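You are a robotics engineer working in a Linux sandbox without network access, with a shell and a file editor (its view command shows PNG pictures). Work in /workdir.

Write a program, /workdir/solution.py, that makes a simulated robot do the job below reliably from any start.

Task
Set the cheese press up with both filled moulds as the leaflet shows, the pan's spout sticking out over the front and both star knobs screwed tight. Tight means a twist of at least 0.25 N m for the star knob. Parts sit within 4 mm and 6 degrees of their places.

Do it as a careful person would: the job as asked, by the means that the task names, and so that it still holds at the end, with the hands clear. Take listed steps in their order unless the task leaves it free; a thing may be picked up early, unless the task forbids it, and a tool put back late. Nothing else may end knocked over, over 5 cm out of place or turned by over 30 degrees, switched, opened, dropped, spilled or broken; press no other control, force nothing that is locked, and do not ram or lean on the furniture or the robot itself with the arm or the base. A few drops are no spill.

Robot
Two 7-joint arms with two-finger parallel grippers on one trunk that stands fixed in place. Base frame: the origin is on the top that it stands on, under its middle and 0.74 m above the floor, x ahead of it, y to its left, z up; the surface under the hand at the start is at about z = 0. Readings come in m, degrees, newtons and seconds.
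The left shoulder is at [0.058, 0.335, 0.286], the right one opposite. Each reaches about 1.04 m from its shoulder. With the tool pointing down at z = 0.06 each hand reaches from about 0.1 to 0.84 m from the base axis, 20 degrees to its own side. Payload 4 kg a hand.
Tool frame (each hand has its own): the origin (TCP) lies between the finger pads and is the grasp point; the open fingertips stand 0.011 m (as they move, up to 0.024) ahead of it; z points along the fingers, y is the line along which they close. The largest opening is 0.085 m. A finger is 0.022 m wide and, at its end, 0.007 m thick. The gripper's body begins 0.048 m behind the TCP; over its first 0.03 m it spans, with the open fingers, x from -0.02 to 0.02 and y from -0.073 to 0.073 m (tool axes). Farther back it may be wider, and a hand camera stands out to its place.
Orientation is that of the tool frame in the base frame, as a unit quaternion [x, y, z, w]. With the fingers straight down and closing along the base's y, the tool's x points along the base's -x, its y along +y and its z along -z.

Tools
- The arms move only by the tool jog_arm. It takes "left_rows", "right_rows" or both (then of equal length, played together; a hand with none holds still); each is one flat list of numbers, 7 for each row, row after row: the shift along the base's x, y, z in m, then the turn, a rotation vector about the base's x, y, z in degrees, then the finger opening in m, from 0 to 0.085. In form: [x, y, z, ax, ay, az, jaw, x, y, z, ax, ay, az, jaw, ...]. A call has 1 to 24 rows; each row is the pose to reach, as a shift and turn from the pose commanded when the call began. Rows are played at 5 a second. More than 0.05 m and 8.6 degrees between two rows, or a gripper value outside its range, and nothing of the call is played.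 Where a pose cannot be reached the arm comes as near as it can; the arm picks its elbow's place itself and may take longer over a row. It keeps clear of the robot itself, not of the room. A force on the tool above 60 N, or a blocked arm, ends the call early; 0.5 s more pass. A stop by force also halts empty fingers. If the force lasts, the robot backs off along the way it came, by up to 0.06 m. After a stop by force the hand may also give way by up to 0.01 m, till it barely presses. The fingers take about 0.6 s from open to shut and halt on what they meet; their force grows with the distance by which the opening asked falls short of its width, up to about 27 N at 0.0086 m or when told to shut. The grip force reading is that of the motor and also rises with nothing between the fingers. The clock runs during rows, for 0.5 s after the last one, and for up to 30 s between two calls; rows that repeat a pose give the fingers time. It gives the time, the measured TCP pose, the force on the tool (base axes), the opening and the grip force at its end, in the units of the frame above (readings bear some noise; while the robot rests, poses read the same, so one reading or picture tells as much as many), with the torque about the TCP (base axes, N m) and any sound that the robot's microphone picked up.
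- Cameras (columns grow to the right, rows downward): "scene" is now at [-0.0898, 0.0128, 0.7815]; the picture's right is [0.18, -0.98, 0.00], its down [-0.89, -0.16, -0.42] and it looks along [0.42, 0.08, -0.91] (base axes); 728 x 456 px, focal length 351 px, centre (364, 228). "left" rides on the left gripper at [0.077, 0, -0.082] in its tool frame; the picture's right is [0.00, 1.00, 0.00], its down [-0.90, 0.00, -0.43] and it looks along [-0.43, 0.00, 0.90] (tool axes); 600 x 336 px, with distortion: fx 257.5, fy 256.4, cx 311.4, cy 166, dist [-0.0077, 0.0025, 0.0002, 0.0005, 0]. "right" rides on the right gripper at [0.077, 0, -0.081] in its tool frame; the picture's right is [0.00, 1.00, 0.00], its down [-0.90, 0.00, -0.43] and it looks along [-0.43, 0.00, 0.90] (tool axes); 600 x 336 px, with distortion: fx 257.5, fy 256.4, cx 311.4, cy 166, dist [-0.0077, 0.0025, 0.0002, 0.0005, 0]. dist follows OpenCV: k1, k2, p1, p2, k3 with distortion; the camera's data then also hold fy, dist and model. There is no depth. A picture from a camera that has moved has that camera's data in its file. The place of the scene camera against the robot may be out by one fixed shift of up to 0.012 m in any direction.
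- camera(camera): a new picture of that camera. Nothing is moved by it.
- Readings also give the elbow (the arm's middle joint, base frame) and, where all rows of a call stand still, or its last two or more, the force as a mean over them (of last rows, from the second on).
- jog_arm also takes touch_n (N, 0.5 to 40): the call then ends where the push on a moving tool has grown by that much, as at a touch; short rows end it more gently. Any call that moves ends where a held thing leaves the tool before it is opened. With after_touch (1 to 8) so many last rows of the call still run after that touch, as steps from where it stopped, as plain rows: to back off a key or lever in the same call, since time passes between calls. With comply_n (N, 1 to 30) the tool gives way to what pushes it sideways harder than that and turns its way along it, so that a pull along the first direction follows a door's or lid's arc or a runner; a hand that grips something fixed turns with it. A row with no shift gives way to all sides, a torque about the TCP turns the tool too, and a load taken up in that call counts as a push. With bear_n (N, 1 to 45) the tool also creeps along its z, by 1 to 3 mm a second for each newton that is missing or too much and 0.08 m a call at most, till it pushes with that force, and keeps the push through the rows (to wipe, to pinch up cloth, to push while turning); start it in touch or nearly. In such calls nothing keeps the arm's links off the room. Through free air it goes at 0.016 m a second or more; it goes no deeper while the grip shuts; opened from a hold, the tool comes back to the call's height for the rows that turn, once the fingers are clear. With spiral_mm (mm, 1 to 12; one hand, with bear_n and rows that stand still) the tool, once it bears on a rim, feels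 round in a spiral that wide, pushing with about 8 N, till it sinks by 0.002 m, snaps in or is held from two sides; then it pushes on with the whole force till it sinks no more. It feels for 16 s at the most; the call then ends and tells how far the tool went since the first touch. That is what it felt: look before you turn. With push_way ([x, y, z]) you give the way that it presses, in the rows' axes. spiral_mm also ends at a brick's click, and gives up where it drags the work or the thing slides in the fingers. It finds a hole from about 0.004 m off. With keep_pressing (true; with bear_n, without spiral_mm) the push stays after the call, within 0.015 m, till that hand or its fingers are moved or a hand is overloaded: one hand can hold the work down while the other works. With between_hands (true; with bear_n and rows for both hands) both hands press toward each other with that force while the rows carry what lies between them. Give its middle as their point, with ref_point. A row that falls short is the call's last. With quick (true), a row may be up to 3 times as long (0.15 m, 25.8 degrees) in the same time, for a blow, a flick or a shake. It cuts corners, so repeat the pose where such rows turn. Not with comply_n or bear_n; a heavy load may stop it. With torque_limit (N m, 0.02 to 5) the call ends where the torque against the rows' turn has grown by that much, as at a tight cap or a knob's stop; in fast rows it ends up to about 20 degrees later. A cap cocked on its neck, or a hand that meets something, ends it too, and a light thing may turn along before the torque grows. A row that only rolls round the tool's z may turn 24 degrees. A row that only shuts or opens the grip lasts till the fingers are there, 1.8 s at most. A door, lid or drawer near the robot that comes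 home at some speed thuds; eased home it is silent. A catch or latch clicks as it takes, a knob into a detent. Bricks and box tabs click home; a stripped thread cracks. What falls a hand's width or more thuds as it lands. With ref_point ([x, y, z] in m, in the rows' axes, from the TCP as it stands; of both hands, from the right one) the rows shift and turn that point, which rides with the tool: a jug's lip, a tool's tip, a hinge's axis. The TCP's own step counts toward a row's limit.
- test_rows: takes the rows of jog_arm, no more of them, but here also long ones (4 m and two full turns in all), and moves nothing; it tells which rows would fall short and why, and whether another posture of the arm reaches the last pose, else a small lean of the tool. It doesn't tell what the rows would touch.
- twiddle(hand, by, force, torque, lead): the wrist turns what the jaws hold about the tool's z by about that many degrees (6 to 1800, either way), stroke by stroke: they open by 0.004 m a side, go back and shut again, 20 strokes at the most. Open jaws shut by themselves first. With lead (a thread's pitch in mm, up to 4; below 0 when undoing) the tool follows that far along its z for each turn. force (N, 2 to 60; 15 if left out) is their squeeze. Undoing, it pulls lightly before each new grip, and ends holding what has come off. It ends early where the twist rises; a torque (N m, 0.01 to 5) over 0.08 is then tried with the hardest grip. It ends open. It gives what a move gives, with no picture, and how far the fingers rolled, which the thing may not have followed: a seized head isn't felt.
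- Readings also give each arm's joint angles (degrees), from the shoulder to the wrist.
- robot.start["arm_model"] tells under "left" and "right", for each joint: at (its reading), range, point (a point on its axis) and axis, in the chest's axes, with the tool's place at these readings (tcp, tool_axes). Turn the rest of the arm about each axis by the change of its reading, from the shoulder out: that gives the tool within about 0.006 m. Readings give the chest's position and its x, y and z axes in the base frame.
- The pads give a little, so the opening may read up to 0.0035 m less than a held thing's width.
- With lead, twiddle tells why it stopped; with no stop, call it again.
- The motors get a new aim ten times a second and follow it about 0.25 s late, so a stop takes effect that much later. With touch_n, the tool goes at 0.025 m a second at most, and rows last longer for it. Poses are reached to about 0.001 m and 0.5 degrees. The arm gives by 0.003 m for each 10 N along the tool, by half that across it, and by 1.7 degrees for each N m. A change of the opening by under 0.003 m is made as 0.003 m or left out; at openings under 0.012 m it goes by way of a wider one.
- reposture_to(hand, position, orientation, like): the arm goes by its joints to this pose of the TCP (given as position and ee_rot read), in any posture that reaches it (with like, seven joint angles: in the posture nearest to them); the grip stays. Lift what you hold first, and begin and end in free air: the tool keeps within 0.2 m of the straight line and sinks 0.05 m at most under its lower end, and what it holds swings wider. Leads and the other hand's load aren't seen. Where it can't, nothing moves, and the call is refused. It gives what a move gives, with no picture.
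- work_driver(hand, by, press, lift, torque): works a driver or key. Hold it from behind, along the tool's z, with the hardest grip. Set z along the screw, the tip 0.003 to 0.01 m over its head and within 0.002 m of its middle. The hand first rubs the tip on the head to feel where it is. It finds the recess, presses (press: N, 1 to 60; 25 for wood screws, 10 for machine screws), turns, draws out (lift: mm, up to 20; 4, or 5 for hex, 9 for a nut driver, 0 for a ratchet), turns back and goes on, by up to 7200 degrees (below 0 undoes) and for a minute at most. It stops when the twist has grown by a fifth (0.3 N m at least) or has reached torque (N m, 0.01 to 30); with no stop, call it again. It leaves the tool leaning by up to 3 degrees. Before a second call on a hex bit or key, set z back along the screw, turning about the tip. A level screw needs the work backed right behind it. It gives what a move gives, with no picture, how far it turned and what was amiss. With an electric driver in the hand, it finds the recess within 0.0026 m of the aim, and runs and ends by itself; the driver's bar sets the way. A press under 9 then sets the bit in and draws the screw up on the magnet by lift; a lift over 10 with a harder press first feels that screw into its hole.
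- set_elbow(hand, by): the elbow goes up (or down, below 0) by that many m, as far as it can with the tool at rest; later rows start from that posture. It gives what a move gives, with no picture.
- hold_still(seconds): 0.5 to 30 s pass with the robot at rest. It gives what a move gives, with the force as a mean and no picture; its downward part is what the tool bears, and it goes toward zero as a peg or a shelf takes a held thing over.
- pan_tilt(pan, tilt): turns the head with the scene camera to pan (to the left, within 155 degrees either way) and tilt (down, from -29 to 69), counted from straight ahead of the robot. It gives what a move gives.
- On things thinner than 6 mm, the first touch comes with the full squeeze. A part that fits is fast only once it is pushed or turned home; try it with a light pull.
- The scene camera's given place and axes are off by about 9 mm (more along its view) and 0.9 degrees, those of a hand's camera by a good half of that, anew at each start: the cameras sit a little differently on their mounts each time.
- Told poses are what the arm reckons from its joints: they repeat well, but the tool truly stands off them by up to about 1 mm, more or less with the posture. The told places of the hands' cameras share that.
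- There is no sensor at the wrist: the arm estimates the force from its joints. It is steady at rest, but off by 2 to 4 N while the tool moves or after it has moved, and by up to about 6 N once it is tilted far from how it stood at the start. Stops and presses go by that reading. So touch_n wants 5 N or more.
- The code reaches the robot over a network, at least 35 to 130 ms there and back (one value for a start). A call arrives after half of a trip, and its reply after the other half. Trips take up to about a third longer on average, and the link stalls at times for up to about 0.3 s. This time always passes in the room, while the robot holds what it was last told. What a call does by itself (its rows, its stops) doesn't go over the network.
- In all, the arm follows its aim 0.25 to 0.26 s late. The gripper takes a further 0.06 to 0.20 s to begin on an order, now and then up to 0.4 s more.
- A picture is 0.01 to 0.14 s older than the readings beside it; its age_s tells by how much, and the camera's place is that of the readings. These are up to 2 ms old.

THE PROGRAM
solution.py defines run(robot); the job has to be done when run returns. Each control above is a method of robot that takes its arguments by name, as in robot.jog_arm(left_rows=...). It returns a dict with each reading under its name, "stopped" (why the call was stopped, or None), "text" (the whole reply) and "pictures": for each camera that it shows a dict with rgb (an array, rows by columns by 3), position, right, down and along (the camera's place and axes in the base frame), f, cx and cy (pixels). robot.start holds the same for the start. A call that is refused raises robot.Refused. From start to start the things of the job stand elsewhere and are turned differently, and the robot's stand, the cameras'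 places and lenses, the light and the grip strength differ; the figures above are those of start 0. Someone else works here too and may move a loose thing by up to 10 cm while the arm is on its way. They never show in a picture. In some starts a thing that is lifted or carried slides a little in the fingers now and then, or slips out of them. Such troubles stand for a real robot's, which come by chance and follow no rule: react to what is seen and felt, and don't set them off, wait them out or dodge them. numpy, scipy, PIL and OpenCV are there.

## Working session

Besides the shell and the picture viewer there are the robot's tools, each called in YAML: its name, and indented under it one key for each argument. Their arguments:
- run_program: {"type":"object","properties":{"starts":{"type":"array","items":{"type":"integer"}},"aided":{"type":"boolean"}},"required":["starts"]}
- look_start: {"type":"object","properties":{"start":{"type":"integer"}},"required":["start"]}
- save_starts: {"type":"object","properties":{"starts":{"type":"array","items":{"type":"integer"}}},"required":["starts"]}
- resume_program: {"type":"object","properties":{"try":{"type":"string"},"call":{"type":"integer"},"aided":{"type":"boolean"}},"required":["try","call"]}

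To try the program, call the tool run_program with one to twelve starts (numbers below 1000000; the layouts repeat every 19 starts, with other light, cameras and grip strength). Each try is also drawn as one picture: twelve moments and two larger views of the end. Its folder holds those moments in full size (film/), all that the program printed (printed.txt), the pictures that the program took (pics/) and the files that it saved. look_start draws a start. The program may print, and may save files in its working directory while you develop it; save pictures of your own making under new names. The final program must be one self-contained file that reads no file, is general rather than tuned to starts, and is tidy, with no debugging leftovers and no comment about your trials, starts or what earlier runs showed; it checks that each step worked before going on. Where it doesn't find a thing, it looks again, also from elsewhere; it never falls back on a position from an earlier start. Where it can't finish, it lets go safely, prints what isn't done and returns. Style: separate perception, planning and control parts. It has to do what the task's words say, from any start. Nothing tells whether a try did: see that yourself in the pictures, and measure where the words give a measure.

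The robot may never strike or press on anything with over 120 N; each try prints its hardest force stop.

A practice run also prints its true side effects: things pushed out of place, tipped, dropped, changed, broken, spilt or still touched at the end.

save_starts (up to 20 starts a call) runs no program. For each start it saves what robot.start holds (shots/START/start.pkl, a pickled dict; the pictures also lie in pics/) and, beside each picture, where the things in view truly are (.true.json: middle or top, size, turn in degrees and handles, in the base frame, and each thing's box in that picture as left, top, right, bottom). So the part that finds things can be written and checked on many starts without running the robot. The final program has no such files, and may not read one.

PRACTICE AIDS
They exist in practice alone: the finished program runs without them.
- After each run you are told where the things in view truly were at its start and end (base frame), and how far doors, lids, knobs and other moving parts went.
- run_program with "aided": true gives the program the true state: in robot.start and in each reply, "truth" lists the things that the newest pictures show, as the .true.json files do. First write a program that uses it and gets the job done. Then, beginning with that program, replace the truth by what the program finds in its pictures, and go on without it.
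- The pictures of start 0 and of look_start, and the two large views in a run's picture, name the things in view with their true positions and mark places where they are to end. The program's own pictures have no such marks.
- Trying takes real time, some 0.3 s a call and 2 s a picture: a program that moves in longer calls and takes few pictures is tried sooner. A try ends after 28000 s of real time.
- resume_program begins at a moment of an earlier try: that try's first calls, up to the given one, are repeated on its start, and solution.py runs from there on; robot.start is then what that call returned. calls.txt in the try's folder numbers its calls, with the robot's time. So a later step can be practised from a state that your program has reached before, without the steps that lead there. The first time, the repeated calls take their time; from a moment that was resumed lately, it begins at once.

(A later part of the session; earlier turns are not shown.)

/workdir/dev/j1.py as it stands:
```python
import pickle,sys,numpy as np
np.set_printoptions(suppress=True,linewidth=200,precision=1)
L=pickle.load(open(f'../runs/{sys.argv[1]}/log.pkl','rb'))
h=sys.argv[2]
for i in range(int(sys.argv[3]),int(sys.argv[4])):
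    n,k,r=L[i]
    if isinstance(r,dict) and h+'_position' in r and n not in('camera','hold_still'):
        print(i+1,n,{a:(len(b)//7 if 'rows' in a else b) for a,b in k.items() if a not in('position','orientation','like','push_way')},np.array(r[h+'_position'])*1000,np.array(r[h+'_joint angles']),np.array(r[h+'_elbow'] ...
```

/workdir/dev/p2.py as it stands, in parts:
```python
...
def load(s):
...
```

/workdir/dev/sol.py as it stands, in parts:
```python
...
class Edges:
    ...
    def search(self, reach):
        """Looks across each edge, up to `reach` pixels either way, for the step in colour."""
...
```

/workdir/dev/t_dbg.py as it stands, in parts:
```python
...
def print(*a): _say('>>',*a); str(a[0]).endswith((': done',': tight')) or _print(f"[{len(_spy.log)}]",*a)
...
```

run_program:
  starts: [105,130,126,128,131,134,135,136,137,138,139,140]

```text
start 105: the program ran to its end; ended at 1205 s after 665 calls; force stops 0; side effects: none; picture: runs/032_start105/film.png
truly, at the start (base frame, m): whey pan middle [0.16, 0.077, 0.011], turned -97.0 degrees; draining grid middle [0.377, 0.178, 0.015], turned -73.0 degrees; filled cheese mould middle [0.231, -0.403, 0.031], turned -70.0 degrees; wooden follower middle [0.404, -0.386, 0.02], turned 94.0 degrees; thick washer middle [0.433, -0.259, 0.011], turned -141.0 degrees; filled cheese mould middle [0.317, -0.582, 0.031], turned 25.0 degrees; wooden follower middle [0.523, -0.452, 0.02], turned -177.0 degrees; thick washer middle [0.466, -0.088, 0.003], turned 47.0 degrees; press beam middle [0.587, 0.136, 0.011], turned -99.0 degrees; star knob middle [0.528, -0.231, 0.022], turned -87.0 degrees; star knob middle [0.514, -0.3, 0.022], turned -90.0 degrees
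truly, at the end (base frame, m): whey pan middle [0.3, -0.15, 0.041], turned -90.0 degrees; draining grid middle [0.315, -0.151, 0.049], turned -90.0 degrees; filled cheese mould middle [0.315, -0.207, 0.071], turned -29.0 degrees; wooden follower middle [0.315, -0.095, 0.098], turned 139.0 degrees; thick washer middle [0.315, -0.289, 0.144], turned -118.0 degrees; filled cheese mould middle [0.315, -0.095, 0.071], turned 97.0 degrees; wooden follower middle [0.315, -0.207, 0.098], turned -128.0 degrees; thick washer middle [0.316, -0.01, 0.144], turned 61.0 degrees; press beam middle [0.315, -0.15, 0.13], turned -90.0 degrees; star knob middle [0.316, -0.011, 0.16], turned 41.0 degrees; star knob middle [0.315, -0.292, 0.16], turned -2.0 degrees
[180] cheese mould: it is not where it was
[666] The press is set up.
cpu 101 calls 666

start 130: the program ran to its end; ended at 1180 s after 661 calls; force stops 0; side effects: none; picture: runs/032_start130/film.png
truly, at the start (base frame, m): whey pan middle [0.186, 0.546, 0.011], turned -125.0 degrees; draining grid middle [0.404, 0.607, 0.015], turned -92.0 degrees; filled cheese mould middle [0.153, 0.07, 0.031], turned 166.0 degrees; wooden follower middle [0.345, -0.02, 0.02], turned -25.0 degrees; thick washer middle [0.468, 0.366, 0.003], turned -13.0 degrees; filled cheese mould middle [0.176, -0.127, 0.031], turned -77.0 degrees; wooden follower middle [0.517, -0.085, 0.02], turned 107.0 degrees; thick washer middle [0.435, 0.303, 0.003], turned -173.0 degrees; press beam middle [0.601, 0.618, 0.011], turned 107.0 degrees; star knob middle [0.508, 0.164, 0.022], turned -168.0 degrees; star knob middle [0.514, 0.1, 0.022], turned -90.0 degrees; leaflet middle [0.68, 0.113, 0.133], turned -90.0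 degrees
truly, at the end (base frame, m): whey pan middle [0.302, 0.251, 0.041], turned -90.0 degrees; draining grid middle [0.316, 0.25, 0.049], turned -90.0 degrees; filled cheese mould middle [0.317, 0.306, 0.071], turned -135.0 degrees; wooden follower middle [0.316, 0.306, 0.098], turned 19.0 degrees; filled cheese mould middle [0.316, 0.195, 0.071], turned -64.0 degrees; wooden follower middle [0.316, 0.194, 0.098], turned 121.0 degrees; press beam middle [0.315, 0.25, 0.13], turned 90.0 degrees; star knob middle [0.313, 0.389, 0.16], turned -68.0 degrees; star knob middle [0.316, 0.108, 0.16], turned 17.0 degrees
[456] washer: the washer slipped out of the left hand
[662] The press is set up.
cpu 103 calls 662

start 126: the program ran to its end; ended at 1164 s after 635 calls; force stops 0; side effects: none; picture: runs/032_start126/film.png
truly, at the start (base frame, m): whey pan middle [0.298, 0.486, 0.011], turned -78.0 degrees; draining grid middle [0.469, 0.419, 0.015], turned 87.0 degrees; filled cheese mould middle [0.382, -0.079, 0.031], turned -72.0 degrees; wooden follower middle [0.347, -0.337, 0.02], turned -23.0 degrees; thick washer middle [0.114, 0.129, 0.003], turned 91.0 degrees; filled cheese mould middle [0.152, -0.162, 0.031], turned -99.0 degrees; wooden follower middle [0.519, -0.239, 0.02], turned 134.0 degrees; thick washer middle [0.425, 0.061, 0.01], turned 21.0 degrees; press beam middle [0.584, 0.486, 0.011], turned 94.0 degrees; star knob middle [0.519, 0.039, 0.022], turned -168.0 degrees; star knob middle [0.506, -0.106, 0.014], turned 18.0 degrees; leaflet middle [0.677, 0.054, 0.133], turned -90.0 degrees
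truly, at the end (base frame, m): whey pan middle [0.302, 0.151, 0.041], turned -91.0 degrees; draining grid middle [0.315, 0.151, 0.049], turned 90.0 degrees; filled cheese mould middle [0.316, 0.207, 0.071], turned -42.0 degrees; wooden follower middle [0.317, 0.095, 0.098], turned 37.0 degrees; thick washer middle [0.316, 0.01, 0.144], turned 61.0 degrees; filled cheese mould middle [0.316, 0.095, 0.071], turned -116.0 degrees; wooden follower middle [0.316, 0.207, 0.098], turned -166.0 degrees; press beam middle [0.316, 0.15, 0.13], turned 90.0 degrees; star knob middle [0.313, 0.01, 0.16], turned -103.0 degrees; star knob middle [0.316, 0.291, 0.16], turned 127.0 degrees
[636] The press is set up.
cpu 106 calls 636

start 128: the program ran to its end; ended at 1129 s after 641 calls; force stops 0; side effects: none; picture: runs/032_start128/film.png
truly, at the start (base frame, m): whey pan middle [0.196, 0.548, 0.011], turned -109.0 degrees; draining grid middle [0.459, 0.647, 0.015], turned 158.0 degrees; filled cheese mould middle [0.152, 0.099, 0.031], turned -112.0 degrees; wooden follower middle [0.323, -0.053, 0.02], turned -59.0 degrees; thick washer middle [0.433, 0.356, 0.003], turned -168.0 degrees; filled cheese mould middle [0.167, -0.041, 0.031], turned -83.0 degrees; wooden follower middle [0.495, -0.168, 0.02], turned 21.0 degrees; thick washer middle [0.477, -0.059, 0.003], turned 37.0 degrees; press beam middle [0.559, 0.463, 0.011], turned -2.0 degrees; star knob middle [0.48, 0.16, 0.022], turned -83.0 degrees; star knob middle [0.425, 0.013, 0.014], turned -89.0 degrees; leaflet middle [0.671, 0.114, 0.133], turned -93.0 degrees
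truly, at the end (base frame, m): whey pan middle [0.301, 0.249, 0.041], turned -90.0 degrees; draining grid middle [0.316, 0.251, 0.049], turned 90.0 degrees; filled cheese mould middle [0.317, 0.307, 0.071], turned -50.0 degrees; wooden follower middle [0.316, 0.307, 0.098], turned -14.0 degrees; thick washer middle [0.315, 0.39, 0.144], turned -153.0 degrees; filled cheese mould middle [0.317, 0.194, 0.071], turned -85.0 degrees; wooden follower middle [0.316, 0.194, 0.098], turned 50.0 degrees; press beam middle [0.316, 0.25, 0.13], turned -90.0 degrees; star knob middle [0.315, 0.388, 0.16], turned 1.0 degrees; star knob middle [0.314, 0.108, 0.16], turned -18.0 degrees
[217] cheese mould: it is not where it was
[642] The press is set up.
cpu 97 calls 642

start 131: the program ran to its end; ended at 796 s after 572 calls; force stops 0; side effects: none; picture: runs/032_start131/film.png
truly, at the start (base frame, m): whey pan middle [0.298, 0.383, 0.011], turned -96.0 degrees; draining grid middle [0.573, 0.381, 0.015], turned -169.0 degrees; filled cheese mould middle [0.306, -0.198, 0.031], turned 61.0 degrees; wooden follower middle [0.428, -0.225, 0.02], turned -8.0 degrees; thick washer middle [0.551, -0.217, 0.003], turned -141.0 degrees; filled cheese mould middle [0.331, -0.376, 0.031], turned -107.0 degrees; wooden follower middle [0.464, -0.407, 0.02], turned 180.0 degrees; thick washer middle [0.2, -0.142, 0.003], turned 38.0 degrees; press beam middle [0.565, 0.198, 0.011], turned -3.0 degrees; star knob middle [0.484, -0.013, 0.022], turned 25.0 degrees; star knob middle [0.523, -0.085, 0.022], turned -91.0 degrees
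truly, at the end (base frame, m): whey pan middle [0.302, 0.049, 0.041], turned -90.0 degrees; draining grid middle [0.316, 0.05, 0.049], turned 90.0 degrees; filled cheese mould middle [0.317, 0.106, 0.071], turned 90.0 degrees; wooden follower middle [0.317, 0.106, 0.098], turned 36.0 degrees; filled cheese mould middle [0.315, -0.005, 0.071], turned -47.0 degrees; wooden follower middle [0.315, -0.006, 0.098], turned -119.0 degrees; thick washer middle [0.2, -0.142, 0.003], turned 38.0 degrees; press beam middle [0.316, 0.05, 0.13], turned -90.0 degrees; star knob middle [0.484, -0.013, 0.022], turned 25.0 degrees
[395] washer: it is not where it was
[573] Giving up: a washer is nowhere to be seen
[573] Not done: washer, washer, star knob, star knob, tightening a knob, tightening a knob
cpu 314 calls 573

start 134: the program ran to its end; ended at 1313 s after 658 calls; force stops 0; side effects: none; picture: runs/032_start134/film.png
truly, at the start (base frame, m): whey pan middle [0.212, 0.261, 0.011], turned -79.0 degrees; draining grid middle [0.409, 0.272, 0.015], turned -105.0 degrees; filled cheese mould middle [0.262, -0.299, 0.031], turned -40.0 degrees; wooden follower middle [0.487, -0.433, 0.02], turned 170.0 degrees; thick washer middle [0.354, -0.35, 0.003], turned 9.0 degrees; filled cheese mould middle [0.259, -0.466, 0.031], turned -53.0 degrees; wooden follower middle [0.386, -0.257, 0.02], turned -90.0 degrees; thick washer middle [0.47, -0.022, 0.003], turned 172.0 degrees; press beam middle [0.614, 0.217, 0.011], turned 111.0 degrees; star knob middle [0.521, -0.134, 0.022], turned -133.0 degrees; star knob middle [0.487, -0.229, 0.022], turned 114.0 degrees; leaflet middle [0.685, -0.183, 0.133], turned -92.0 degrees
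truly, at the end (base frame, m): whey pan middle [0.3, -0.049, 0.041], turned -90.0 degrees; draining grid middle [0.316, -0.05, 0.049], turned -91.0 degrees; filled cheese mould middle [0.316, 0.007, 0.071], turned -2.0 degrees; wooden follower middle [0.315, -0.106, 0.098], turned -130.0 degrees; filled cheese mould middle [0.316, -0.107, 0.071], turned 23.0 degrees; wooden follower middle [0.316, 0.009, 0.098], turned -80.0 degrees; press beam middle [0.314, -0.05, 0.13], turned 90.0 degrees; star knob middle [0.313, 0.09, 0.16], turned -100.0 degrees; star knob middle [0.314, -0.188, 0.16], turned -153.0 degrees
[659] The press is set up.
cpu 110 calls 659

start 135: the program ran to its end; ended at 1152 s after 627 calls; force stops 0; side effects: none; picture: runs/032_start135/film.png
truly, at the start (base frame, m): whey pan middle [0.222, 0.397, 0.011], turned -96.0 degrees; draining grid middle [0.45, 0.4, 0.015], turned -24.0 degrees; filled cheese mould middle [0.173, -0.217, 0.031], turned -1.0 degrees; wooden follower middle [0.423, -0.231, 0.02], turned -116.0 degrees; thick washer middle [0.132, 0.0, 0.003], turned -158.0 degrees; filled cheese mould middle [0.285, -0.37, 0.031], turned -68.0 degrees; wooden follower middle [0.441, -0.403, 0.02], turned -111.0 degrees; thick washer middle [0.421, -0.133, 0.008], turned -112.0 degrees; press beam middle [0.607, 0.171, 0.011], turned 4.0 degrees; star knob middle [0.483, -0.035, 0.022], turned -92.0 degrees; star knob middle [0.491, -0.104, 0.022], turned -90.0 degrees; leaflet middle [0.678, -0.127, 0.133], turned -93.0 degrees
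truly, at the end (base frame, m): whey pan middle [0.301, 0.049, 0.041], turned -90.0 degrees; draining grid middle [0.315, 0.05, 0.049], turned -90.0 degrees; filled cheese mould middle [0.316, -0.006, 0.071], turned 30.0 degrees; wooden follower middle [0.316, 0.106, 0.098], turned -76.0 degrees; filled cheese mould middle [0.316, 0.106, 0.071], turned 7.0 degrees; wooden follower middle [0.315, -0.007, 0.098], turned -51.0 degrees; press beam middle [0.315, 0.05, 0.13], turned -90.0 degrees; star knob middle [0.315, 0.188, 0.16], turned 4.0 degrees; star knob middle [0.315, -0.092, 0.16], turned -4.0 degrees
[628] The press is set up.
cpu 99 calls 628

start 136: the program ran to its end; ended at 1115 s after 643 calls; force stops 0; side effects: none; picture: runs/032_start136/film.png
truly, at the start (base frame, m): whey pan middle [0.202, 0.58, 0.011], turned -116.0 degrees; draining grid middle [0.435, 0.621, 0.015], turned -85.0 degrees; filled cheese mould middle [0.151, 0.027, 0.031], turned -81.0 degrees; wooden follower middle [0.415, 0.014, 0.02], turned -178.0 degrees; thick washer middle [0.696, 0.356, 0.003], turned 58.0 degrees; filled cheese mould middle [0.289, -0.101, 0.031], turned 77.0 degrees; wooden follower middle [0.433, -0.1, 0.02], turned -2.0 degrees; thick washer middle [0.457, 0.279, 0.003], turned -168.0 degrees; press beam middle [0.601, 0.522, 0.011], turned -89.0 degrees; star knob middle [0.514, 0.18, 0.022], turned -90.0 degrees; star knob middle [0.491, 0.106, 0.022], turned -95.0 degrees; leaflet middle [0.685, 0.085, 0.133], turned -92.0 degrees
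truly, at the end (base frame, m): whey pan middle [0.301, 0.249, 0.041], turned -90.0 degrees; draining grid middle [0.316, 0.25, 0.049], turned -90.0 degrees; filled cheese mould middle [0.316, 0.194, 0.071], turned -37.0 degrees; wooden follower middle [0.316, 0.306, 0.098], turned -148.0 degrees; thick washer middle [0.315, 0.39, 0.144], turned 58.0 degrees; filled cheese mould middle [0.316, 0.306, 0.071], turned 136.0 degrees; wooden follower middle [0.316, 0.194, 0.098], turned 28.0 degrees; thick washer middle [0.315, 0.11, 0.144], turned 162.0 degrees; press beam middle [0.315, 0.251, 0.13], turned -90.0 degrees; star knob middle [0.315, 0.388, 0.16], turned -6.0 degrees; star knob middle [0.314, 0.109, 0.16], turned -46.0 degrees
[96] whey pan: it has been pushed along
[644] The press is set up.
cpu 97 calls 644

start 137: the program ran to its end; ended at 1144 s after 620 calls; force stops 0; side effects: none; picture: runs/032_start137/film.png
truly, at the start (base frame, m): whey pan middle [0.334, 0.289, 0.011], turned -111.0 degrees; draining grid middle [0.587, 0.254, 0.015], turned -101.0 degrees; filled cheese mould middle [0.173, -0.314, 0.031], turned -75.0 degrees; wooden follower middle [0.182, -0.034, 0.02], turned 146.0 degrees; thick washer middle [0.491, -0.019, 0.003], turned 34.0 degrees; filled cheese mould middle [0.344, -0.473, 0.031], turned -55.0 degrees; wooden follower middle [0.352, -0.34, 0.02], turned -41.0 degrees; press beam middle [0.592, 0.091, 0.011], turned -177.0 degrees; star knob middle [0.508, -0.138, 0.022], turned -103.0 degrees; star knob middle [0.484, -0.344, 0.014], turned -19.0 degrees; leaflet middle [0.692, -0.22, 0.133], turned -90.0 degrees
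truly, at the end (base frame, m): whey pan middle [0.301, -0.049, 0.041], turned -90.0 degrees; draining grid middle [0.316, -0.05, 0.049], turned -90.0 degrees; filled cheese mould middle [0.317, -0.105, 0.071], turned -60.0 degrees; wooden follower middle [0.316, 0.006, 0.098], turned 131.0 degrees; filled cheese mould middle [0.317, 0.006, 0.071], turned 21.0 degrees; wooden follower middle [0.316, -0.105, 0.098], turned 4.0 degrees; press beam middle [0.316, -0.05, 0.13], turned 90.0 degrees; star knob middle [0.314, -0.192, 0.16], turned -27.0 degrees; star knob middle [0.317, 0.091, 0.16], turned 121.0 degrees
[621] The press is set up.
cpu 94 calls 621

start 138: the program ran to its end; ended at 1239 s after 668 calls; force stops 0; side effects: none; picture: runs/032_start138/film.png
truly, at the start (base frame, m): whey pan middle [0.268, 0.278, 0.011], turned -87.0 degrees; draining grid middle [0.493, 0.237, 0.015], turned -87.0 degrees; filled cheese mould middle [0.242, -0.275, 0.031], turned 14.0 degrees; wooden follower middle [0.437, -0.319, 0.02], turned -97.0 degrees; thick washer middle [0.456, -0.038, 0.003], turned 77.0 degrees; filled cheese mould middle [0.231, -0.387, 0.031], turned -85.0 degrees; wooden follower middle [0.358, -0.436, 0.02], turned -14.0 degrees; thick washer middle [0.474, 0.071, 0.003], turned -152.0 degrees; press beam middle [0.61, 0.237, 0.011], turned -94.0 degrees; star knob middle [0.493, -0.138, 0.022], turned -96.0 degrees; star knob middle [0.531, -0.225, 0.022], turned -159.0 degrees
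truly, at the end (base frame, m): whey pan middle [0.301, -0.049, 0.041], turned -90.0 degrees; draining grid middle [0.315, -0.049, 0.049], turned -90.0 degrees; filled cheese mould middle [0.316, 0.007, 0.071], turned 43.0 degrees; wooden follower middle [0.315, 0.007, 0.098], turned -52.0 degrees; filled cheese mould middle [0.316, -0.106, 0.071], turned -75.0 degrees; wooden follower middle [0.315, -0.105, 0.098], turned 46.0 degrees; press beam middle [0.315, -0.05, 0.13], turned -90.0 degrees; star knob middle [0.314, -0.192, 0.16], turned -21.0 degrees; star knob middle [0.314, 0.089, 0.16], turned -54.0 degrees
[404] washer: the washer slipped out of the right hand
[669] The press is set up.
cpu 107 calls 669

start 139: the program ran to its end; ended at 1215 s after 699 calls; force stops 0; side effects: none; picture: runs/032_start139/film.png
truly, at the start (base frame, m): whey pan middle [0.189, 0.577, 0.011], turned -61.0 degrees; draining grid middle [0.435, 0.621, 0.015], turned -90.0 degrees; filled cheese mould middle [0.18, 0.075, 0.031], turned -67.0 degrees; wooden follower middle [0.322, -0.012, 0.02], turned -106.0 degrees; thick washer middle [0.702, 0.435, 0.003], turned -170.0 degrees; filled cheese mould middle [0.185, -0.163, 0.031], turned -43.0 degrees; wooden follower middle [0.332, -0.125, 0.02], turned 110.0 degrees; thick washer middle [0.199, 0.249, 0.003], turned -49.0 degrees; press beam middle [0.556, 0.548, 0.011], turned -91.0 degrees; star knob middle [0.501, 0.181, 0.022], turned 121.0 degrees; star knob middle [0.457, -0.04, 0.014], turned -82.0 degrees; leaflet middle [0.686, 0.069, 0.133], turned -87.0 degrees
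truly, at the end (base frame, m): whey pan middle [0.301, 0.25, 0.041], turned -90.0 degrees; draining grid middle [0.316, 0.25, 0.049], turned -90.0 degrees; filled cheese mould middle [0.317, 0.306, 0.071], turned -7.0 degrees; wooden follower middle [0.317, 0.306, 0.098], turned -61.0 degrees; filled cheese mould middle [0.317, 0.194, 0.071], turned -45.0 degrees; wooden follower middle [0.316, 0.194, 0.098], turned 140.0 degrees; press beam middle [0.315, 0.251, 0.13], turned -90.0 degrees; star knob middle [0.314, 0.391, 0.16], turned -141.0 degrees; star knob middle [0.315, 0.108, 0.16], turned -16.0 degrees
[146] draining grid: the draining grid slipped out of the left hand
[445] washer: the washer slipped out of the left hand
[700] The press is set up.
cpu 108 calls 700

start 140: the program ran to its end; ended at 1151 s after 618 calls; force stops 0; side effects: none; picture: runs/032_start140/film.png
truly, at the start (base frame, m): whey pan middle [0.31, 0.382, 0.011], turned -102.0 degrees; draining grid middle [0.557, 0.407, 0.015], turned -154.0 degrees; filled cheese mould middle [0.21, -0.203, 0.031], turned -108.0 degrees; wooden follower middle [0.397, -0.287, 0.02], turned -28.0 degrees; thick washer middle [0.356, -0.189, 0.003], turned -18.0 degrees; filled cheese mould middle [0.246, -0.355, 0.031], turned -99.0 degrees; wooden follower middle [0.376, -0.426, 0.02], turned -122.0 degrees; thick washer middle [0.509, -0.223, 0.003], turned 103.0 degrees; press beam middle [0.579, 0.191, 0.011], turned -174.0 degrees; star knob middle [0.494, -0.03, 0.022], turned -84.0 degrees; star knob middle [0.514, -0.1, 0.022], turned -90.0 degrees; leaflet middle [0.671, -0.084, 0.133], turned -87.0 degrees
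truly, at the end (base frame, m): whey pan middle [0.3, 0.049, 0.041], turned -90.0 degrees; draining grid middle [0.315, 0.05, 0.049], turned 90.0 degrees; filled cheese mould middle [0.316, 0.106, 0.071], turned -79.0 degrees; wooden follower middle [0.316, 0.106, 0.098], turned 16.0 degrees; filled cheese mould middle [0.316, -0.006, 0.071], turned -71.0 degrees; wooden follower middle [0.316, -0.006, 0.098], turned -47.0 degrees; press beam middle [0.316, 0.049, 0.13], turned 90.0 degrees; star knob middle [0.315, -0.092, 0.16], turned -6.0 degrees; star knob middle [0.315, 0.188, 0.16], turned 5.0 degrees
[619] The press is set up.
cpu 102 calls 619
```

```bash
cd /workdir/runs/032_start131; head -16 trace.txt | cut -c1-200; echo ...; tail -22 trace.txt | cut -c1-200; ls film
```

```text
[81]  find leaflet (696.6,-160.7,0.0) y-89.5 t0.0
[81]  find peg board (491.2,-60.3,0.0) y90.0 t0.0
[81]  find beam (566.1,198.0,0.0) y176.6 t0.0
[81]  find whey pan (313.1,381.9,0.0) y-95.9 t0.0
[81]  find draining grid (574.7,381.4,0.0) y11.1 t0.0
[81]  find cheese mould (306.6,-198.6,0.0) y0.0 t0.0
[81]  find cheese mould (331.1,-376.4,0.0) y0.0 t0.0
[81]  find follower (465.1,-407.8,0.0) y0.0 t0.0
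[81]  find follower (429.4,-226.1,0.0) y0.0 t0.0
[81]  find star knob (483.4,-11.8,8.0) y7.2 t0.0
[81]  find star knob (526.0,-85.5,8.0) y34.8 t0.0
[81]  find washer (200.5,-142.9,0.0) y0.0 t0.0
[81]  find washer (552.1,-217.4,0.0) y0.0 t0.0
[81] plan whey pan (312.5,382.1,0.0) y-95.8 t0.0 left lean 0 to (315.5,50.1,30.0) y-90.0 t0.0 open 24 cost 0.55 t 105.7
[89]  confirm whey pan True (312.5,379.6,0.0) y-95.8 t0.0 ['0.92/100'] 
[94]  confirm whey pan True (312.5,380.0,0.0) y-95.8 t0.0 ['0.90/75'] 
...
[324]  lower left 0.5 [-0.5 -0.3] [-1.7  0.6 -1. ]
[335]  confirm follower True (315.2,-6.2,78.0) y59.7 t0.0 ['0.50/64', '0.58/74', '0.76/39'] 
[335] >> follower: done
[335] plan beam (565.8,198.6,0.0) y176.8 t0.0 left lean 0 to (315.5,50.1,119.0) y90.0 t0.0 open 56 cost 0.16 t 423.4
[345]  confirm beam True (564.9,198.0,0.0) y176.8 t0.0 ['0.96/152'] 
[350]  confirm beam True (564.9,198.1,0.0) y176.8 t0.0 ['0.94/90'] 
[356]  lower left -0.4 [ 0.6 -0.8] [-1.  -0.5  2.8]
[357]  take 40.0 [  4.4  49.4 -17.3  89.7  19.4  43.8 -26.8]
[364]  held True (314.9,51.2,172.9) y90.5 t4.4 ['0.85/41', '0.82/158']  slack [ 0.2  0.2 -0.2]
[370]  held True (315.2,50.9,172.4) y90.6 t3.3 ['0.77/42', '0.82/159', '0.83/100']  slack [ 0.2  0.2 -0.2]
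[374]  lower left -0.6 [-0.1 -0.1] [-3.3  0.2  1.7]
[385]  confirm beam True (315.8,50.3,119.0) y90.2 t0.0 ['0.95/143', '0.89/162', '0.82/172'] 
[385] >> beam: done
[385] plan washer (552.4,-217.5,0.0) y0.0 t0.0 right lean 0 to (315.6,-89.9,141.0) y15.0 t0.0 open 42 cost 0.05 t 486.2
[395]  confirm washer False (552.4,-217.5,0.0) y0.0 t0.0 ['0.00/35'] 
[395] >> washer: it is not where it was
[413]  find washer None
[429]  find washer None
[502]  find washer None
[573]  find washer None
[573] >> Giving up: a washer is nowhere to be seen
[573] >> Not done: washer, washer, star knob, star knob, tightening a knob, tightening a knob
00_0s.png
01_41s.png
02_80s.png
03_147s.png
04_211s.png
05_281s.png
06_351s.png
07_445s.png
08_524s.png
09_604s.png
10_714s.png
11_796s.png
```

View /workdir/runs/032_start131/film.png

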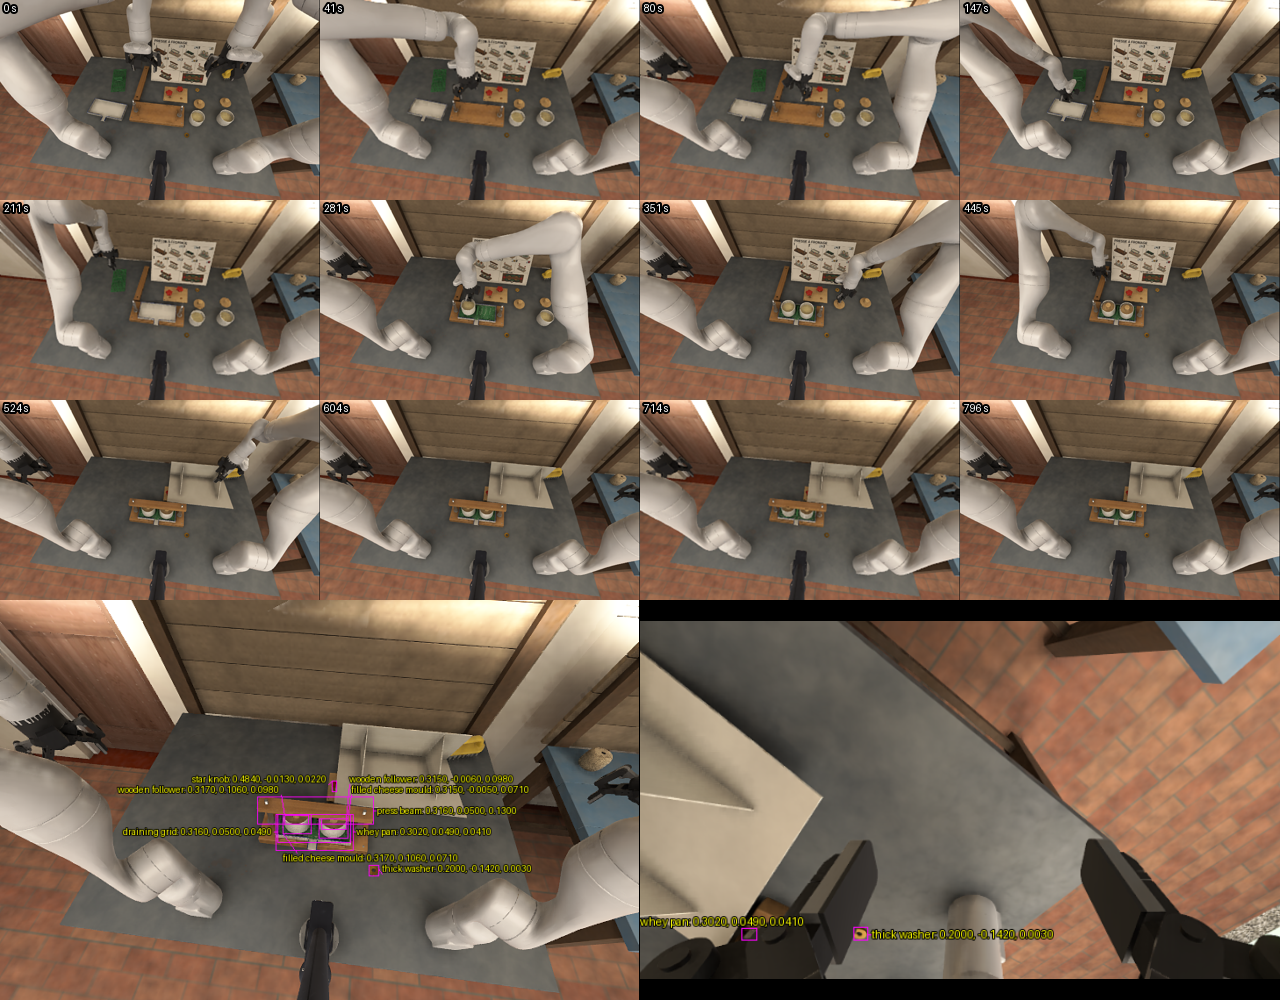

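```bash
cd /workdir/dev; python rp.py 032_start131 3 0.7 344-413; python j1.py 032_start131 right 384 398; grep -n "LEAFLET = " -A16 ../src/b_models.py; grep -n "def hand_solids" -B22 -A32 ../src/b_models.py
```

```text
387 jog_arm {'left_rows': 18} [ 290.6 -609.1  300.7] [-48.8   8.1   2.3  98.9  -0.6  72.7   1.3] [  95.1 -377.9  701.8] 85.1 492.1
389 jog_arm {'right_rows': 14} [ 552.1 -220.1  133.4] [ -4.   39.4 -27.6  88.8  21.1  56.9  15.3] [ 324.  -353.9  613.1] 85.1 496.6
390 jog_arm {'right_rows': 1} [ 552.1 -218.6  133.5] [ -3.8  39.5 -27.6  88.6  21.   57.   15.1] [ 324.1 -353.9  611.9] 42.4 499.0
391 jog_arm {'right_rows': 1} [ 552.  -218.7  133.7] [ -3.8  39.4 -27.6  88.7  21.   57.   15.1] [ 324.  -353.9  613.1] 42.4 499.7
392 jog_arm {'right_rows': 1} [ 552.2 -217.6  133.9] [ -4.4  39.7 -28.   88.2  20.3  57.3  15.5] [ 325.2 -355.9  610.8] 42.4 500.5
393 jog_arm {'right_rows': 1} [ 552.  -217.1  133.7] [ -3.8  39.7 -27.8  88.3  20.8  57.4  15.5] [ 324.9 -353.8  612. ] 42.4 501.2
396 jog_arm {'right_rows': 4} [ 552.3 -217.6  203.8] [ -4.6  34.9 -29.3  82.3  17.8  67.5  18.2] [ 297.  -355.   632.9] 42.4 503.7
266:LEAFLET = Kind(
267-    "leaflet",
268-    [box((-210, 210), (-161, 161), (-2, 2)).moved(LEAFLET_SLOPE)],
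269-    [LeaningWall(straight_wall(corners(210, 161), (-2, 2), PALE, False, 12), LEAFLET_SLOPE)],
270-    Pattern(
271-        "white",
272-        carry(LEAFLET_SLOPE, at_height(lattice(np.linspace(-195, 195, 7), [-145, -50, 50]).reshape(-1, 2), 0)),
273-        carry(LEAFLET_SLOPE, at_height([(x, -185) for x in range(-200, 201, 50)]
274-                                       + [(s * 232, y) for s in SIDES for y in (-145, -50, 50)], 0)),
275-        8,
276-        tuple(range(-130, -49, 4)),
277-    ),
278-    size=230,
279-    height=265,
280-)
281-
282-
325-    return [
326-        solid
327-        for s in SIDES
328-        for solid in (
329-            box((-11, 11), (s * gap, s * (gap + 7)), (tip - 38, tip)),
330-            box((-11, 11), (s * (gap + 7), s * (gap + 13.5)), (tip - 42, tip - 6)),
331-            box((-14, 14), (s * gap, s * (gap + 25)), (tip - 45, tip - 38)),
332-            box((-15, 15), (s * gap, s * (gap + 35)), (tip - 62, tip - 45)),
333-            box((-20, 20), (0, s * (gap / 2 + 56)), (-98, tip - 62)),
334-        )
335-    ]
336-
337-
338-HAND_BODY = [
339-    cylinder(40, (-160, -78)),
340-    box((-56, -30), (-22, 22), (-127, -79)),
341-    cylinder(48, (-340, -160)),
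342-    box((30, 95), (-47, 47), (-205, -150)),
343-]
344-HAND_CAMERA = box((38, 101), (-23, 23), (-128, -78))
345-
346-
347:def hand_solids(opening):
348-    return finger_solids(opening) + HAND_BODY + [HAND_CAMERA]
349-
350-
351-def wrist_of(tool):
352-    return tool[..., :3, 3] - WRIST_TO_TCP * tool[..., :3, 2]
353-
354-
355-def arm_solids(hand, elbow, tool):
356-    return [rod(62, SHOULDERS[hand], elbow), rod(56, elbow, wrist_of(tool))]
357-
358-
```

View /workdir/v/a.png

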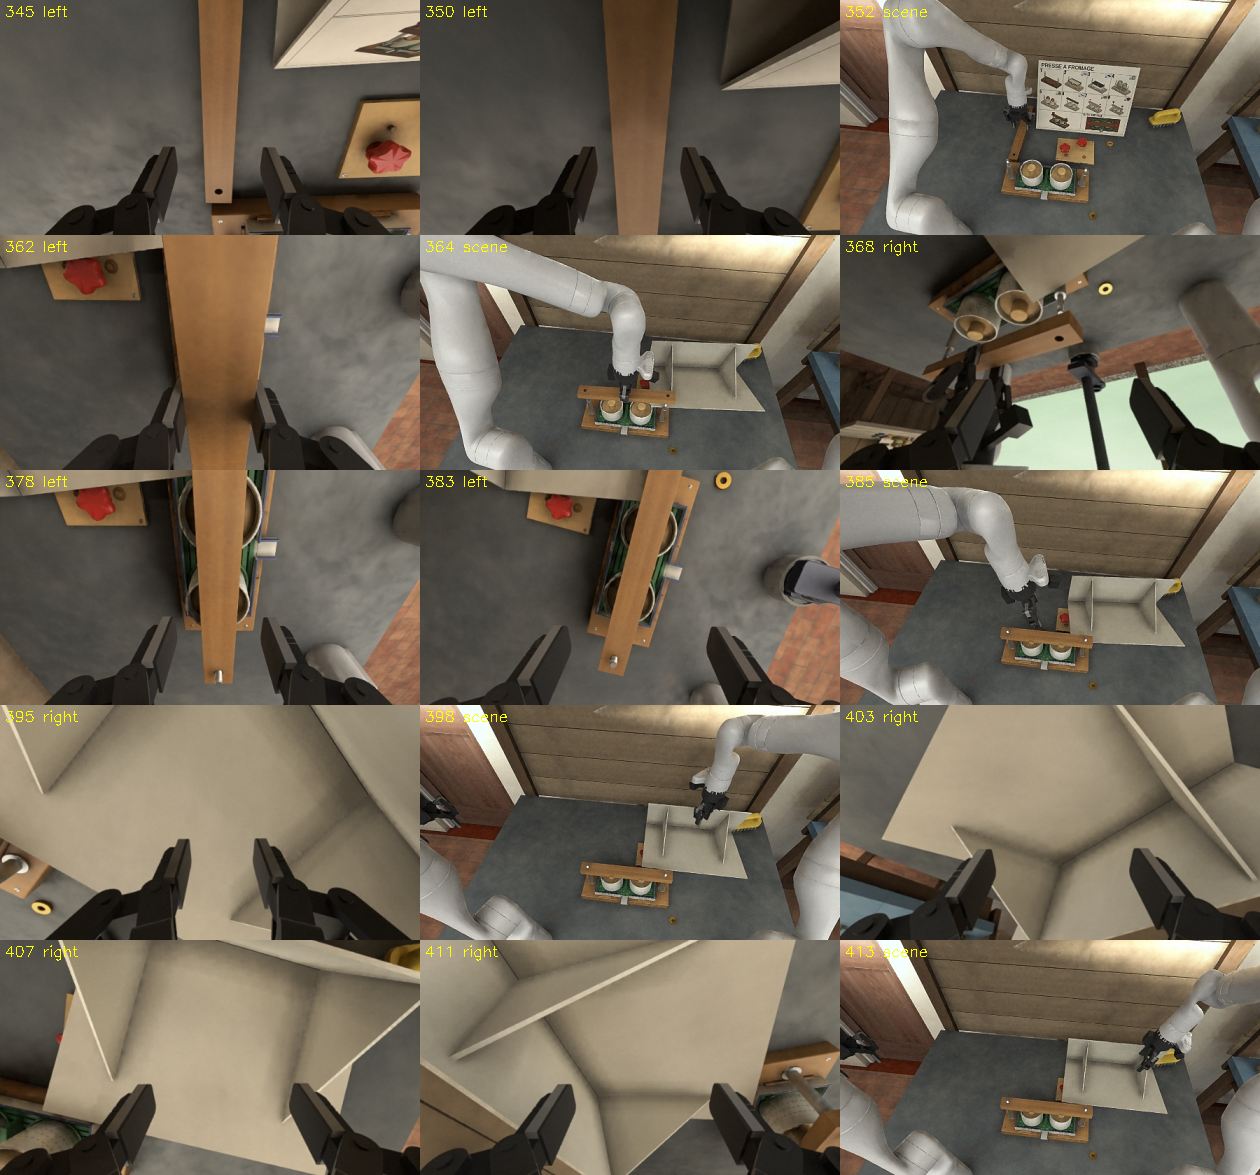

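```bash
cd /workdir/dev; sed -n 240,281p ../src/b_models.py; python - <<'E'
import json,glob,re,collections
T=collections.defaultdict(set)
for f in glob.glob('../shots/*/pics/*.true.json')+glob.glob('../shots/*/*.true.json'):
    s=int(f.split('/')[2]); t=json.load(open(f)); t=t['things'] if isinstance(t,dict) else t
    for x in t:
        if x['name']=='leaflet': T[s%19].add((tuple(x['centre']),x.get('yaw')))
for f in sorted(glob.glob('../runs/0[23][2678]*/trace.txt')):
    s=int(re.search(r'start(\d+)',f).group(1))
    l=[x for x in open(f) if 'find leaflet' in x]
    print(f.split('/')[2],s%19,l[0][18:].strip() if l else None,T[s%19])
E
```

```text
    [box((-90, 90), (-45, 45), (0, 90))],
    [],
    slab_pattern("yellow", 68, 24, 42, 8, range(0, 180, 10)),
    size=100,
    height=90,
)

LEAFLET_SLOPE = frame((0, 0, 132.5), tilt=(54.5, 0, 0))


@dataclass
class LeaningWall:
    """A wall whose own frame is tilted within the thing."""

    wall: Wall
    pose: np.ndarray

    @property
    def tint(self):
        return self.wall.tint

    def edges(self, eye):
        points, along, across, weights = self.wall.edges(carry(inverse(self.pose), eye))
        return carry(self.pose, points), along @ self.pose[:3, :3].T, across @ self.pose[:3, :3].T, weights


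LEAFLET = Kind(
    "leaflet",
    [box((-210, 210), (-161, 161), (-2, 2)).moved(LEAFLET_SLOPE)],
    [LeaningWall(straight_wall(corners(210, 161), (-2, 2), PALE, False, 12), LEAFLET_SLOPE)],
    Pattern(
        "white",
        carry(LEAFLET_SLOPE, at_height(lattice(np.linspace(-195, 195, 7), [-145, -50, 50]).reshape(-1, 2), 0)),
        carry(LEAFLET_SLOPE, at_height([(x, -185) for x in range(-200, 201, 50)]
                                       + [(s * 232, y) for s in SIDES for y in (-145, -50, 50)], 0)),
        8,
        tuple(range(-130, -49, 4)),
    ),
    size=230,
    height=265,
)

022_start30 11 None {((0.69, -0.046, 0.133), -92.0)}
026_start100 5 (693.7,-197.5,0.0) y-89.3 t0.0 {((0.695, -0.198, 0.133), -89.0)}
026_start101 6 (685.8,64.3,0.0) y-89.5 t0.0 {((0.686, 0.069, 0.133), -87.0)}
026_start102 7 (670.3,-90.6,0.0) y-87.1 t0.0 {((0.671, -0.084, 0.133), -87.0)}
026_start103 8 (683.0,-305.1,0.0) y-86.4 t0.0 {((0.683, -0.302, 0.133), -86.0)}
026_start104 9 None {((0.626, 0.111, 0.133), -96.0)}
026_start105 10 (683.1,-290.5,0.0) y-91.4 t0.0 {((0.683, -0.287, 0.133), -91.0)}
026_start106 11 (687.3,-50.9,0.0) y-92.3 t0.0 {((0.69, -0.046, 0.133), -92.0)}
026_start107 12 (679.6,49.3,0.0) y-92.1 t0.0 {((0.677, 0.054, 0.133), -90.0)}
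026_start108 13 (672.7,-219.6,0.0) y-94.5 t0.0 {((0.675, -0.222, 0.133), -95.0)}
026_start109 14 (670.5,117.1,0.0) y-92.9 t0.0 {((0.671, 0.114, 0.133), -93.0)}
027_start110 15 (669.9,-96.8,0.0) y-89.1 t0.0 {((0.67, -0.095, 0.133), -89.0)}
027_start111 16 (678.8,118.2,0.0) y-90.1 t0.0 {((0.68, 0.113, 0.133), -90.0)}
027_start112 17 (694.9,-71.4,0.0) y-89.5 t0.0 {((0.696, -0.074, 0.133), -90.0)}
027_start113 18 (673.7,-114.5,0.0) y-87.5 t0.0 {((0.675, -0.109, 0.133), -88.0)}
027_start114 0 (633.5,-195.9,0.0) y-87.2 t0.0 {((0.636, -0.192, 0.133), -87.0)}
027_start115 1 (683.6,-182.2,0.0) y-92.0 t0.0 {((0.685, -0.183, 0.133), -92.0)}
027_start116 2 (678.0,-134.5,0.0) y-92.9 t0.0 {((0.678, -0.127, 0.133), -93.0)}
027_start117 3 (655.5,84.6,0.0) y-92.8 t0.0 {((0.685, 0.085, 0.133), -92.0)}
027_start118 4 (691.5,-219.7,0.0) y-89.9 t0.0 {((0.692, -0.22, 0.133), -90.0)}
027_start119 5 (694.7,-196.5,0.0) y-89.2 t0.0 {((0.695, -0.198, 0.133), -89.0)}
027_start120 6 (685.8,72.8,0.0) y-86.9 t0.0 {((0.686, 0.069, 0.133), -87.0)}
027_start121 7 (670.0,-91.8,0.0) y-87.1 t0.0 {((0.671, -0.084, 0.133), -87.0)}
028_start122 8 (682.4,-305.3,0.0) y-86.4 t0.0 {((0.683, -0.302, 0.133), -86.0)}
028_start123 9 (623.6,108.0,0.0) y-95.8 t0.0 {((0.626, 0.111, 0.133), -96.0)}
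028_start124 10 (682.2,-290.9,0.0) y-91.3 t0.0 {((0.683, -0.287, 0.133), -91.0)}
028_start125 11 (688.3,-50.0,0.0) y-92.6 t0.0 {((0.69, -0.046, 0.133), -92.0)}
028_start126 12 (671.9,103.2,0.0) y-90.7 t0.0 {((0.677, 0.054, 0.133), -90.0)}
028_start127 13 (674.7,-219.6,0.0) y-94.6 t0.0 {((0.675, -0.222, 0.133), -95.0)}
028_start128 14 (669.6,94.4,0.0) y-92.8 t0.0 {((0.671, 0.114, 0.133), -93.0)}
028_start129 15 (669.5,-101.2,0.0) y-89.2 t0.0 {((0.67, -0.095, 0.133), -89.0)}
028_start130 16 (679.5,109.3,0.0) y-90.1 t0.0 {((0.68, 0.113, 0.133), -90.0)}
028_start131 17 (672.3,-42.9,0.0) y-86.9 t0.0 {((0.696, -0.074, 0.133), -90.0)}
028_start132 18 (673.7,-116.8,0.0) y-87.7 t0.0 {((0.675, -0.109, 0.133), -88.0)}
028_start133 0 (635.3,-200.4,0.0) y-87.2 t0.0 {((0.636, -0.192, 0.133), -87.0)}
032_start105 10 (683.2,-290.6,0.0) y-91.3 t0.0 {((0.683, -0.287, 0.133), -91.0)}
032_start126 12 (674.1,51.6,0.0) y-90.1 t0.0 {((0.677, 0.054, 0.133), -90.0)}
032_start128 14 (670.2,120.6,0.0) y-92.8 t0.0 {((0.671, 0.114, 0.133), -93.0)}
032_start130 16 (679.3,110.2,0.0) y-90.1 t0.0 {((0.68, 0.113, 0.133), -90.0)}
032_start131 17 (696.6,-160.7,0.0) y-89.5 t0.0 {((0.696, -0.074, 0.133), -90.0)}
032_start134 1 (683.8,-181.1,0.0) y-91.9 t0.0 {((0.685, -0.183, 0.133), -92.0)}
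032_start135 2 (677.0,-129.4,0.0) y-92.9 t0.0 {((0.678, -0.127, 0.133), -93.0)}
032_start136 3 (684.1,82.0,0.0) y-92.7 t0.0 {((0.685, 0.085, 0.133), -92.0)}
032_start137 4 (692.4,-218.6,0.0) y-89.8 t0.0 {((0.692, -0.22, 0.133), -90.0)}
032_start138 5 (693.6,-197.2,0.0) y-89.3 t0.0 {((0.695, -0.198, 0.133), -89.0)}
032_start139 6 (678.5,67.9,0.0) y-88.9 t0.0 {((0.686, 0.069, 0.133), -87.0)}
032_start140 7 (670.5,-91.5,0.0) y-87.1 t0.0 {((0.671, -0.084, 0.133), -87.0)}
```

```bash
cd /workdir/dev; cat q4.py; cat rp.py; cat > j7.py <<'E'
# did the leaflet / brush / peg board move?  first against last head picture
import sys,glob,pickle,cv2,numpy as np
tiles=[]
for f in sorted(sum([glob.glob(f'../runs/{p}*/film') for p in sys.argv[1:]],[])):
    fs=sorted(glob.glob(f+'/*.png')); ims=[cv2.imread(x).astype(np.float32) for x in fs]
    a=np.median(ims[1:5],axis=0); b=ims[-1]
    d=np.abs(a-b).max(2); t=(b*0.6).astype(np.uint8); t[cv2.blur(d,(3,3))>25]=(0,0,255)
    t=cv2.resize(t,(384,240),interpolation=cv2.INTER_AREA); cv2.putText(t,f.split('/')[2],(2,14),0,0.5,(0,255,255)); tiles.append(t)
while len(tiles)%4: tiles.append(tiles[0]*0)
cv2.imwrite('../v/a.png',np.vstack([np.hstack(tiles[i:i+4]) for i in range(0,len(tiles),4)]))
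E
python j7.py 026 027
```

```text
"stock test on the surveys of runs"
from rp import *
for name in sys.argv[1:]:
    R=Run(name,False); S=Scene(); V=R.survey; t0=time.time()
    S.get_bearings(V[:1]); ok=S.calibrate(V); S.take_stock(V); S.refine(V)
    T=[t for v in V for t in R.things(v.i)]; out=[]
    for t in S.things:
        c=[u for u in T if u.kind is t.kind]
        if c:
            u=min(c,key=lambda u:length(u.at-t.at)); e=length(carry(u.pose,MID[u.kind])-carry(t.pose,MID[u.kind]))
            out.append(f"{t.kind.name[-4:]}{e:.1f}"+(f"t{tilt_of(t.pose):.0f}" if tilt_of(t.pose)>.1 else ''))
    print(name,ok,S.press.at.round(1),len(S.things),f"{time.time()-t0:.0f}s",*out,flush=True)
"""Offline helpers on the log of a run: views by call number, with the calibration redone from the survey."""
from tools import *
import glob,os
NAMES={'whey pan':PAN,'draining grid':GRID,'filled cheese mould':MOULD,'wooden follower':FOLLOWER,'thick washer':WASHER,'press beam':BEAM,'star knob':KNOB,'leaflet':LEAFLET}
MID={PAN:(0,-14,11),GRID:(0,0,15),MOULD:(0,0,31),FOLLOWER:(0,0,20),WASHER:(0,0,3),BEAM:(0,0,11),KNOB:(0,0,14),LEAFLET:(0,0,133)}
KN={k.name:k for k in (*STOCK,PRESS,BRUSH,LEAFLET)}
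class Run:
    def __init__(s,name,calib=True):
        s.dir=sorted(glob.glob(f'/workdir/runs/{name}'))[-1]; s.L=pickle.load(open(s.dir+'/log.pkl','rb'))
        s.cams={c:Camera() for c in ('scene','left','right')}
        s.pics=[i+1 for i,(n,k,r) in enumerate(s.L) if n=='camera']
        s.survey=[s.view(i) for i in s.pics[1:18]]
        if calib:
            f=s.dir+'/calib.pkl'; s.S=Scene()
            if not os.path.exists(f):
                s.S.get_bearings(s.survey[:1]); s.S.calibrate(s.survey); s.S.take_stock(s.survey); s.S.refine(s.survey)
                pickle.dump(([(t.kind.name,t.pose) for t in s.S.things],{c:k.mount for c,k in s.cams.items()}),open(f,'wb'))
            T,M=pickle.load(open(f,'rb')); s.S.things=[Thing(KN[n],p) for n,p in T]; s.S.press=s.S.things[0]
            for c in M: s.cams[c].mount=M[c]
    def at(s,i): return max(p for p in s.pics if p<=i)
    def rd(s,i): return next(r for n,k,r in s.L[:i][::-1] if isinstance(r,dict) and 'left_position' in r)
    def view(s,i):
        i=s.at(i); n,k,r=s.L[i-1]; c=k['camera']; p=dict(r['pictures'][c]); p['rgb']=cv2.imdecode(p['rgb'],1)
        v=View(s.cams[c],p,rsolids(s.rd(i),c)); v.name=c; v.i=i; v.raw=p['rgb'][:,:,::-1].copy(); return v
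    def truth(s,i):
        t=s.L[s.at(i)-1][2].get('truth',[]); return t['things'] if isinstance(t,dict) else t
    def things(s,i):
        "upright things of the truth in that picture"
        out=[]
        for x in s.truth(i):
            k=NAMES.get(x['name'])
            if k and k is not LEAFLET:
                R=frame(yaw=x['yaw']); out.append(Thing(k,frame(np.array(x['centre'])*1000-carry(R,MID[k])+(carry(R,(0,2,0)) if k is KNOB else 0),x['yaw'])))
        return out
if __name__=='__main__':
    R=Run(sys.argv[1],False); cols=int(sys.argv[2]); sc=float(sys.argv[3]); ims=[];lab=[]
    for a in sys.argv[4:]:
        for i in ([p for p in R.pics if int(a.split('-')[0])<=p<=int(a.split('-')[1])] if '-' in a else [int(a)]):
            v=R.view(i); ims.append(v.raw[:336,64:664].copy() if v.name=='scene' else v.raw); lab.append(f'{v.i} {v.name}')
    mont(ims,'/workdir/v/a.png',cols,sc,lab)
```

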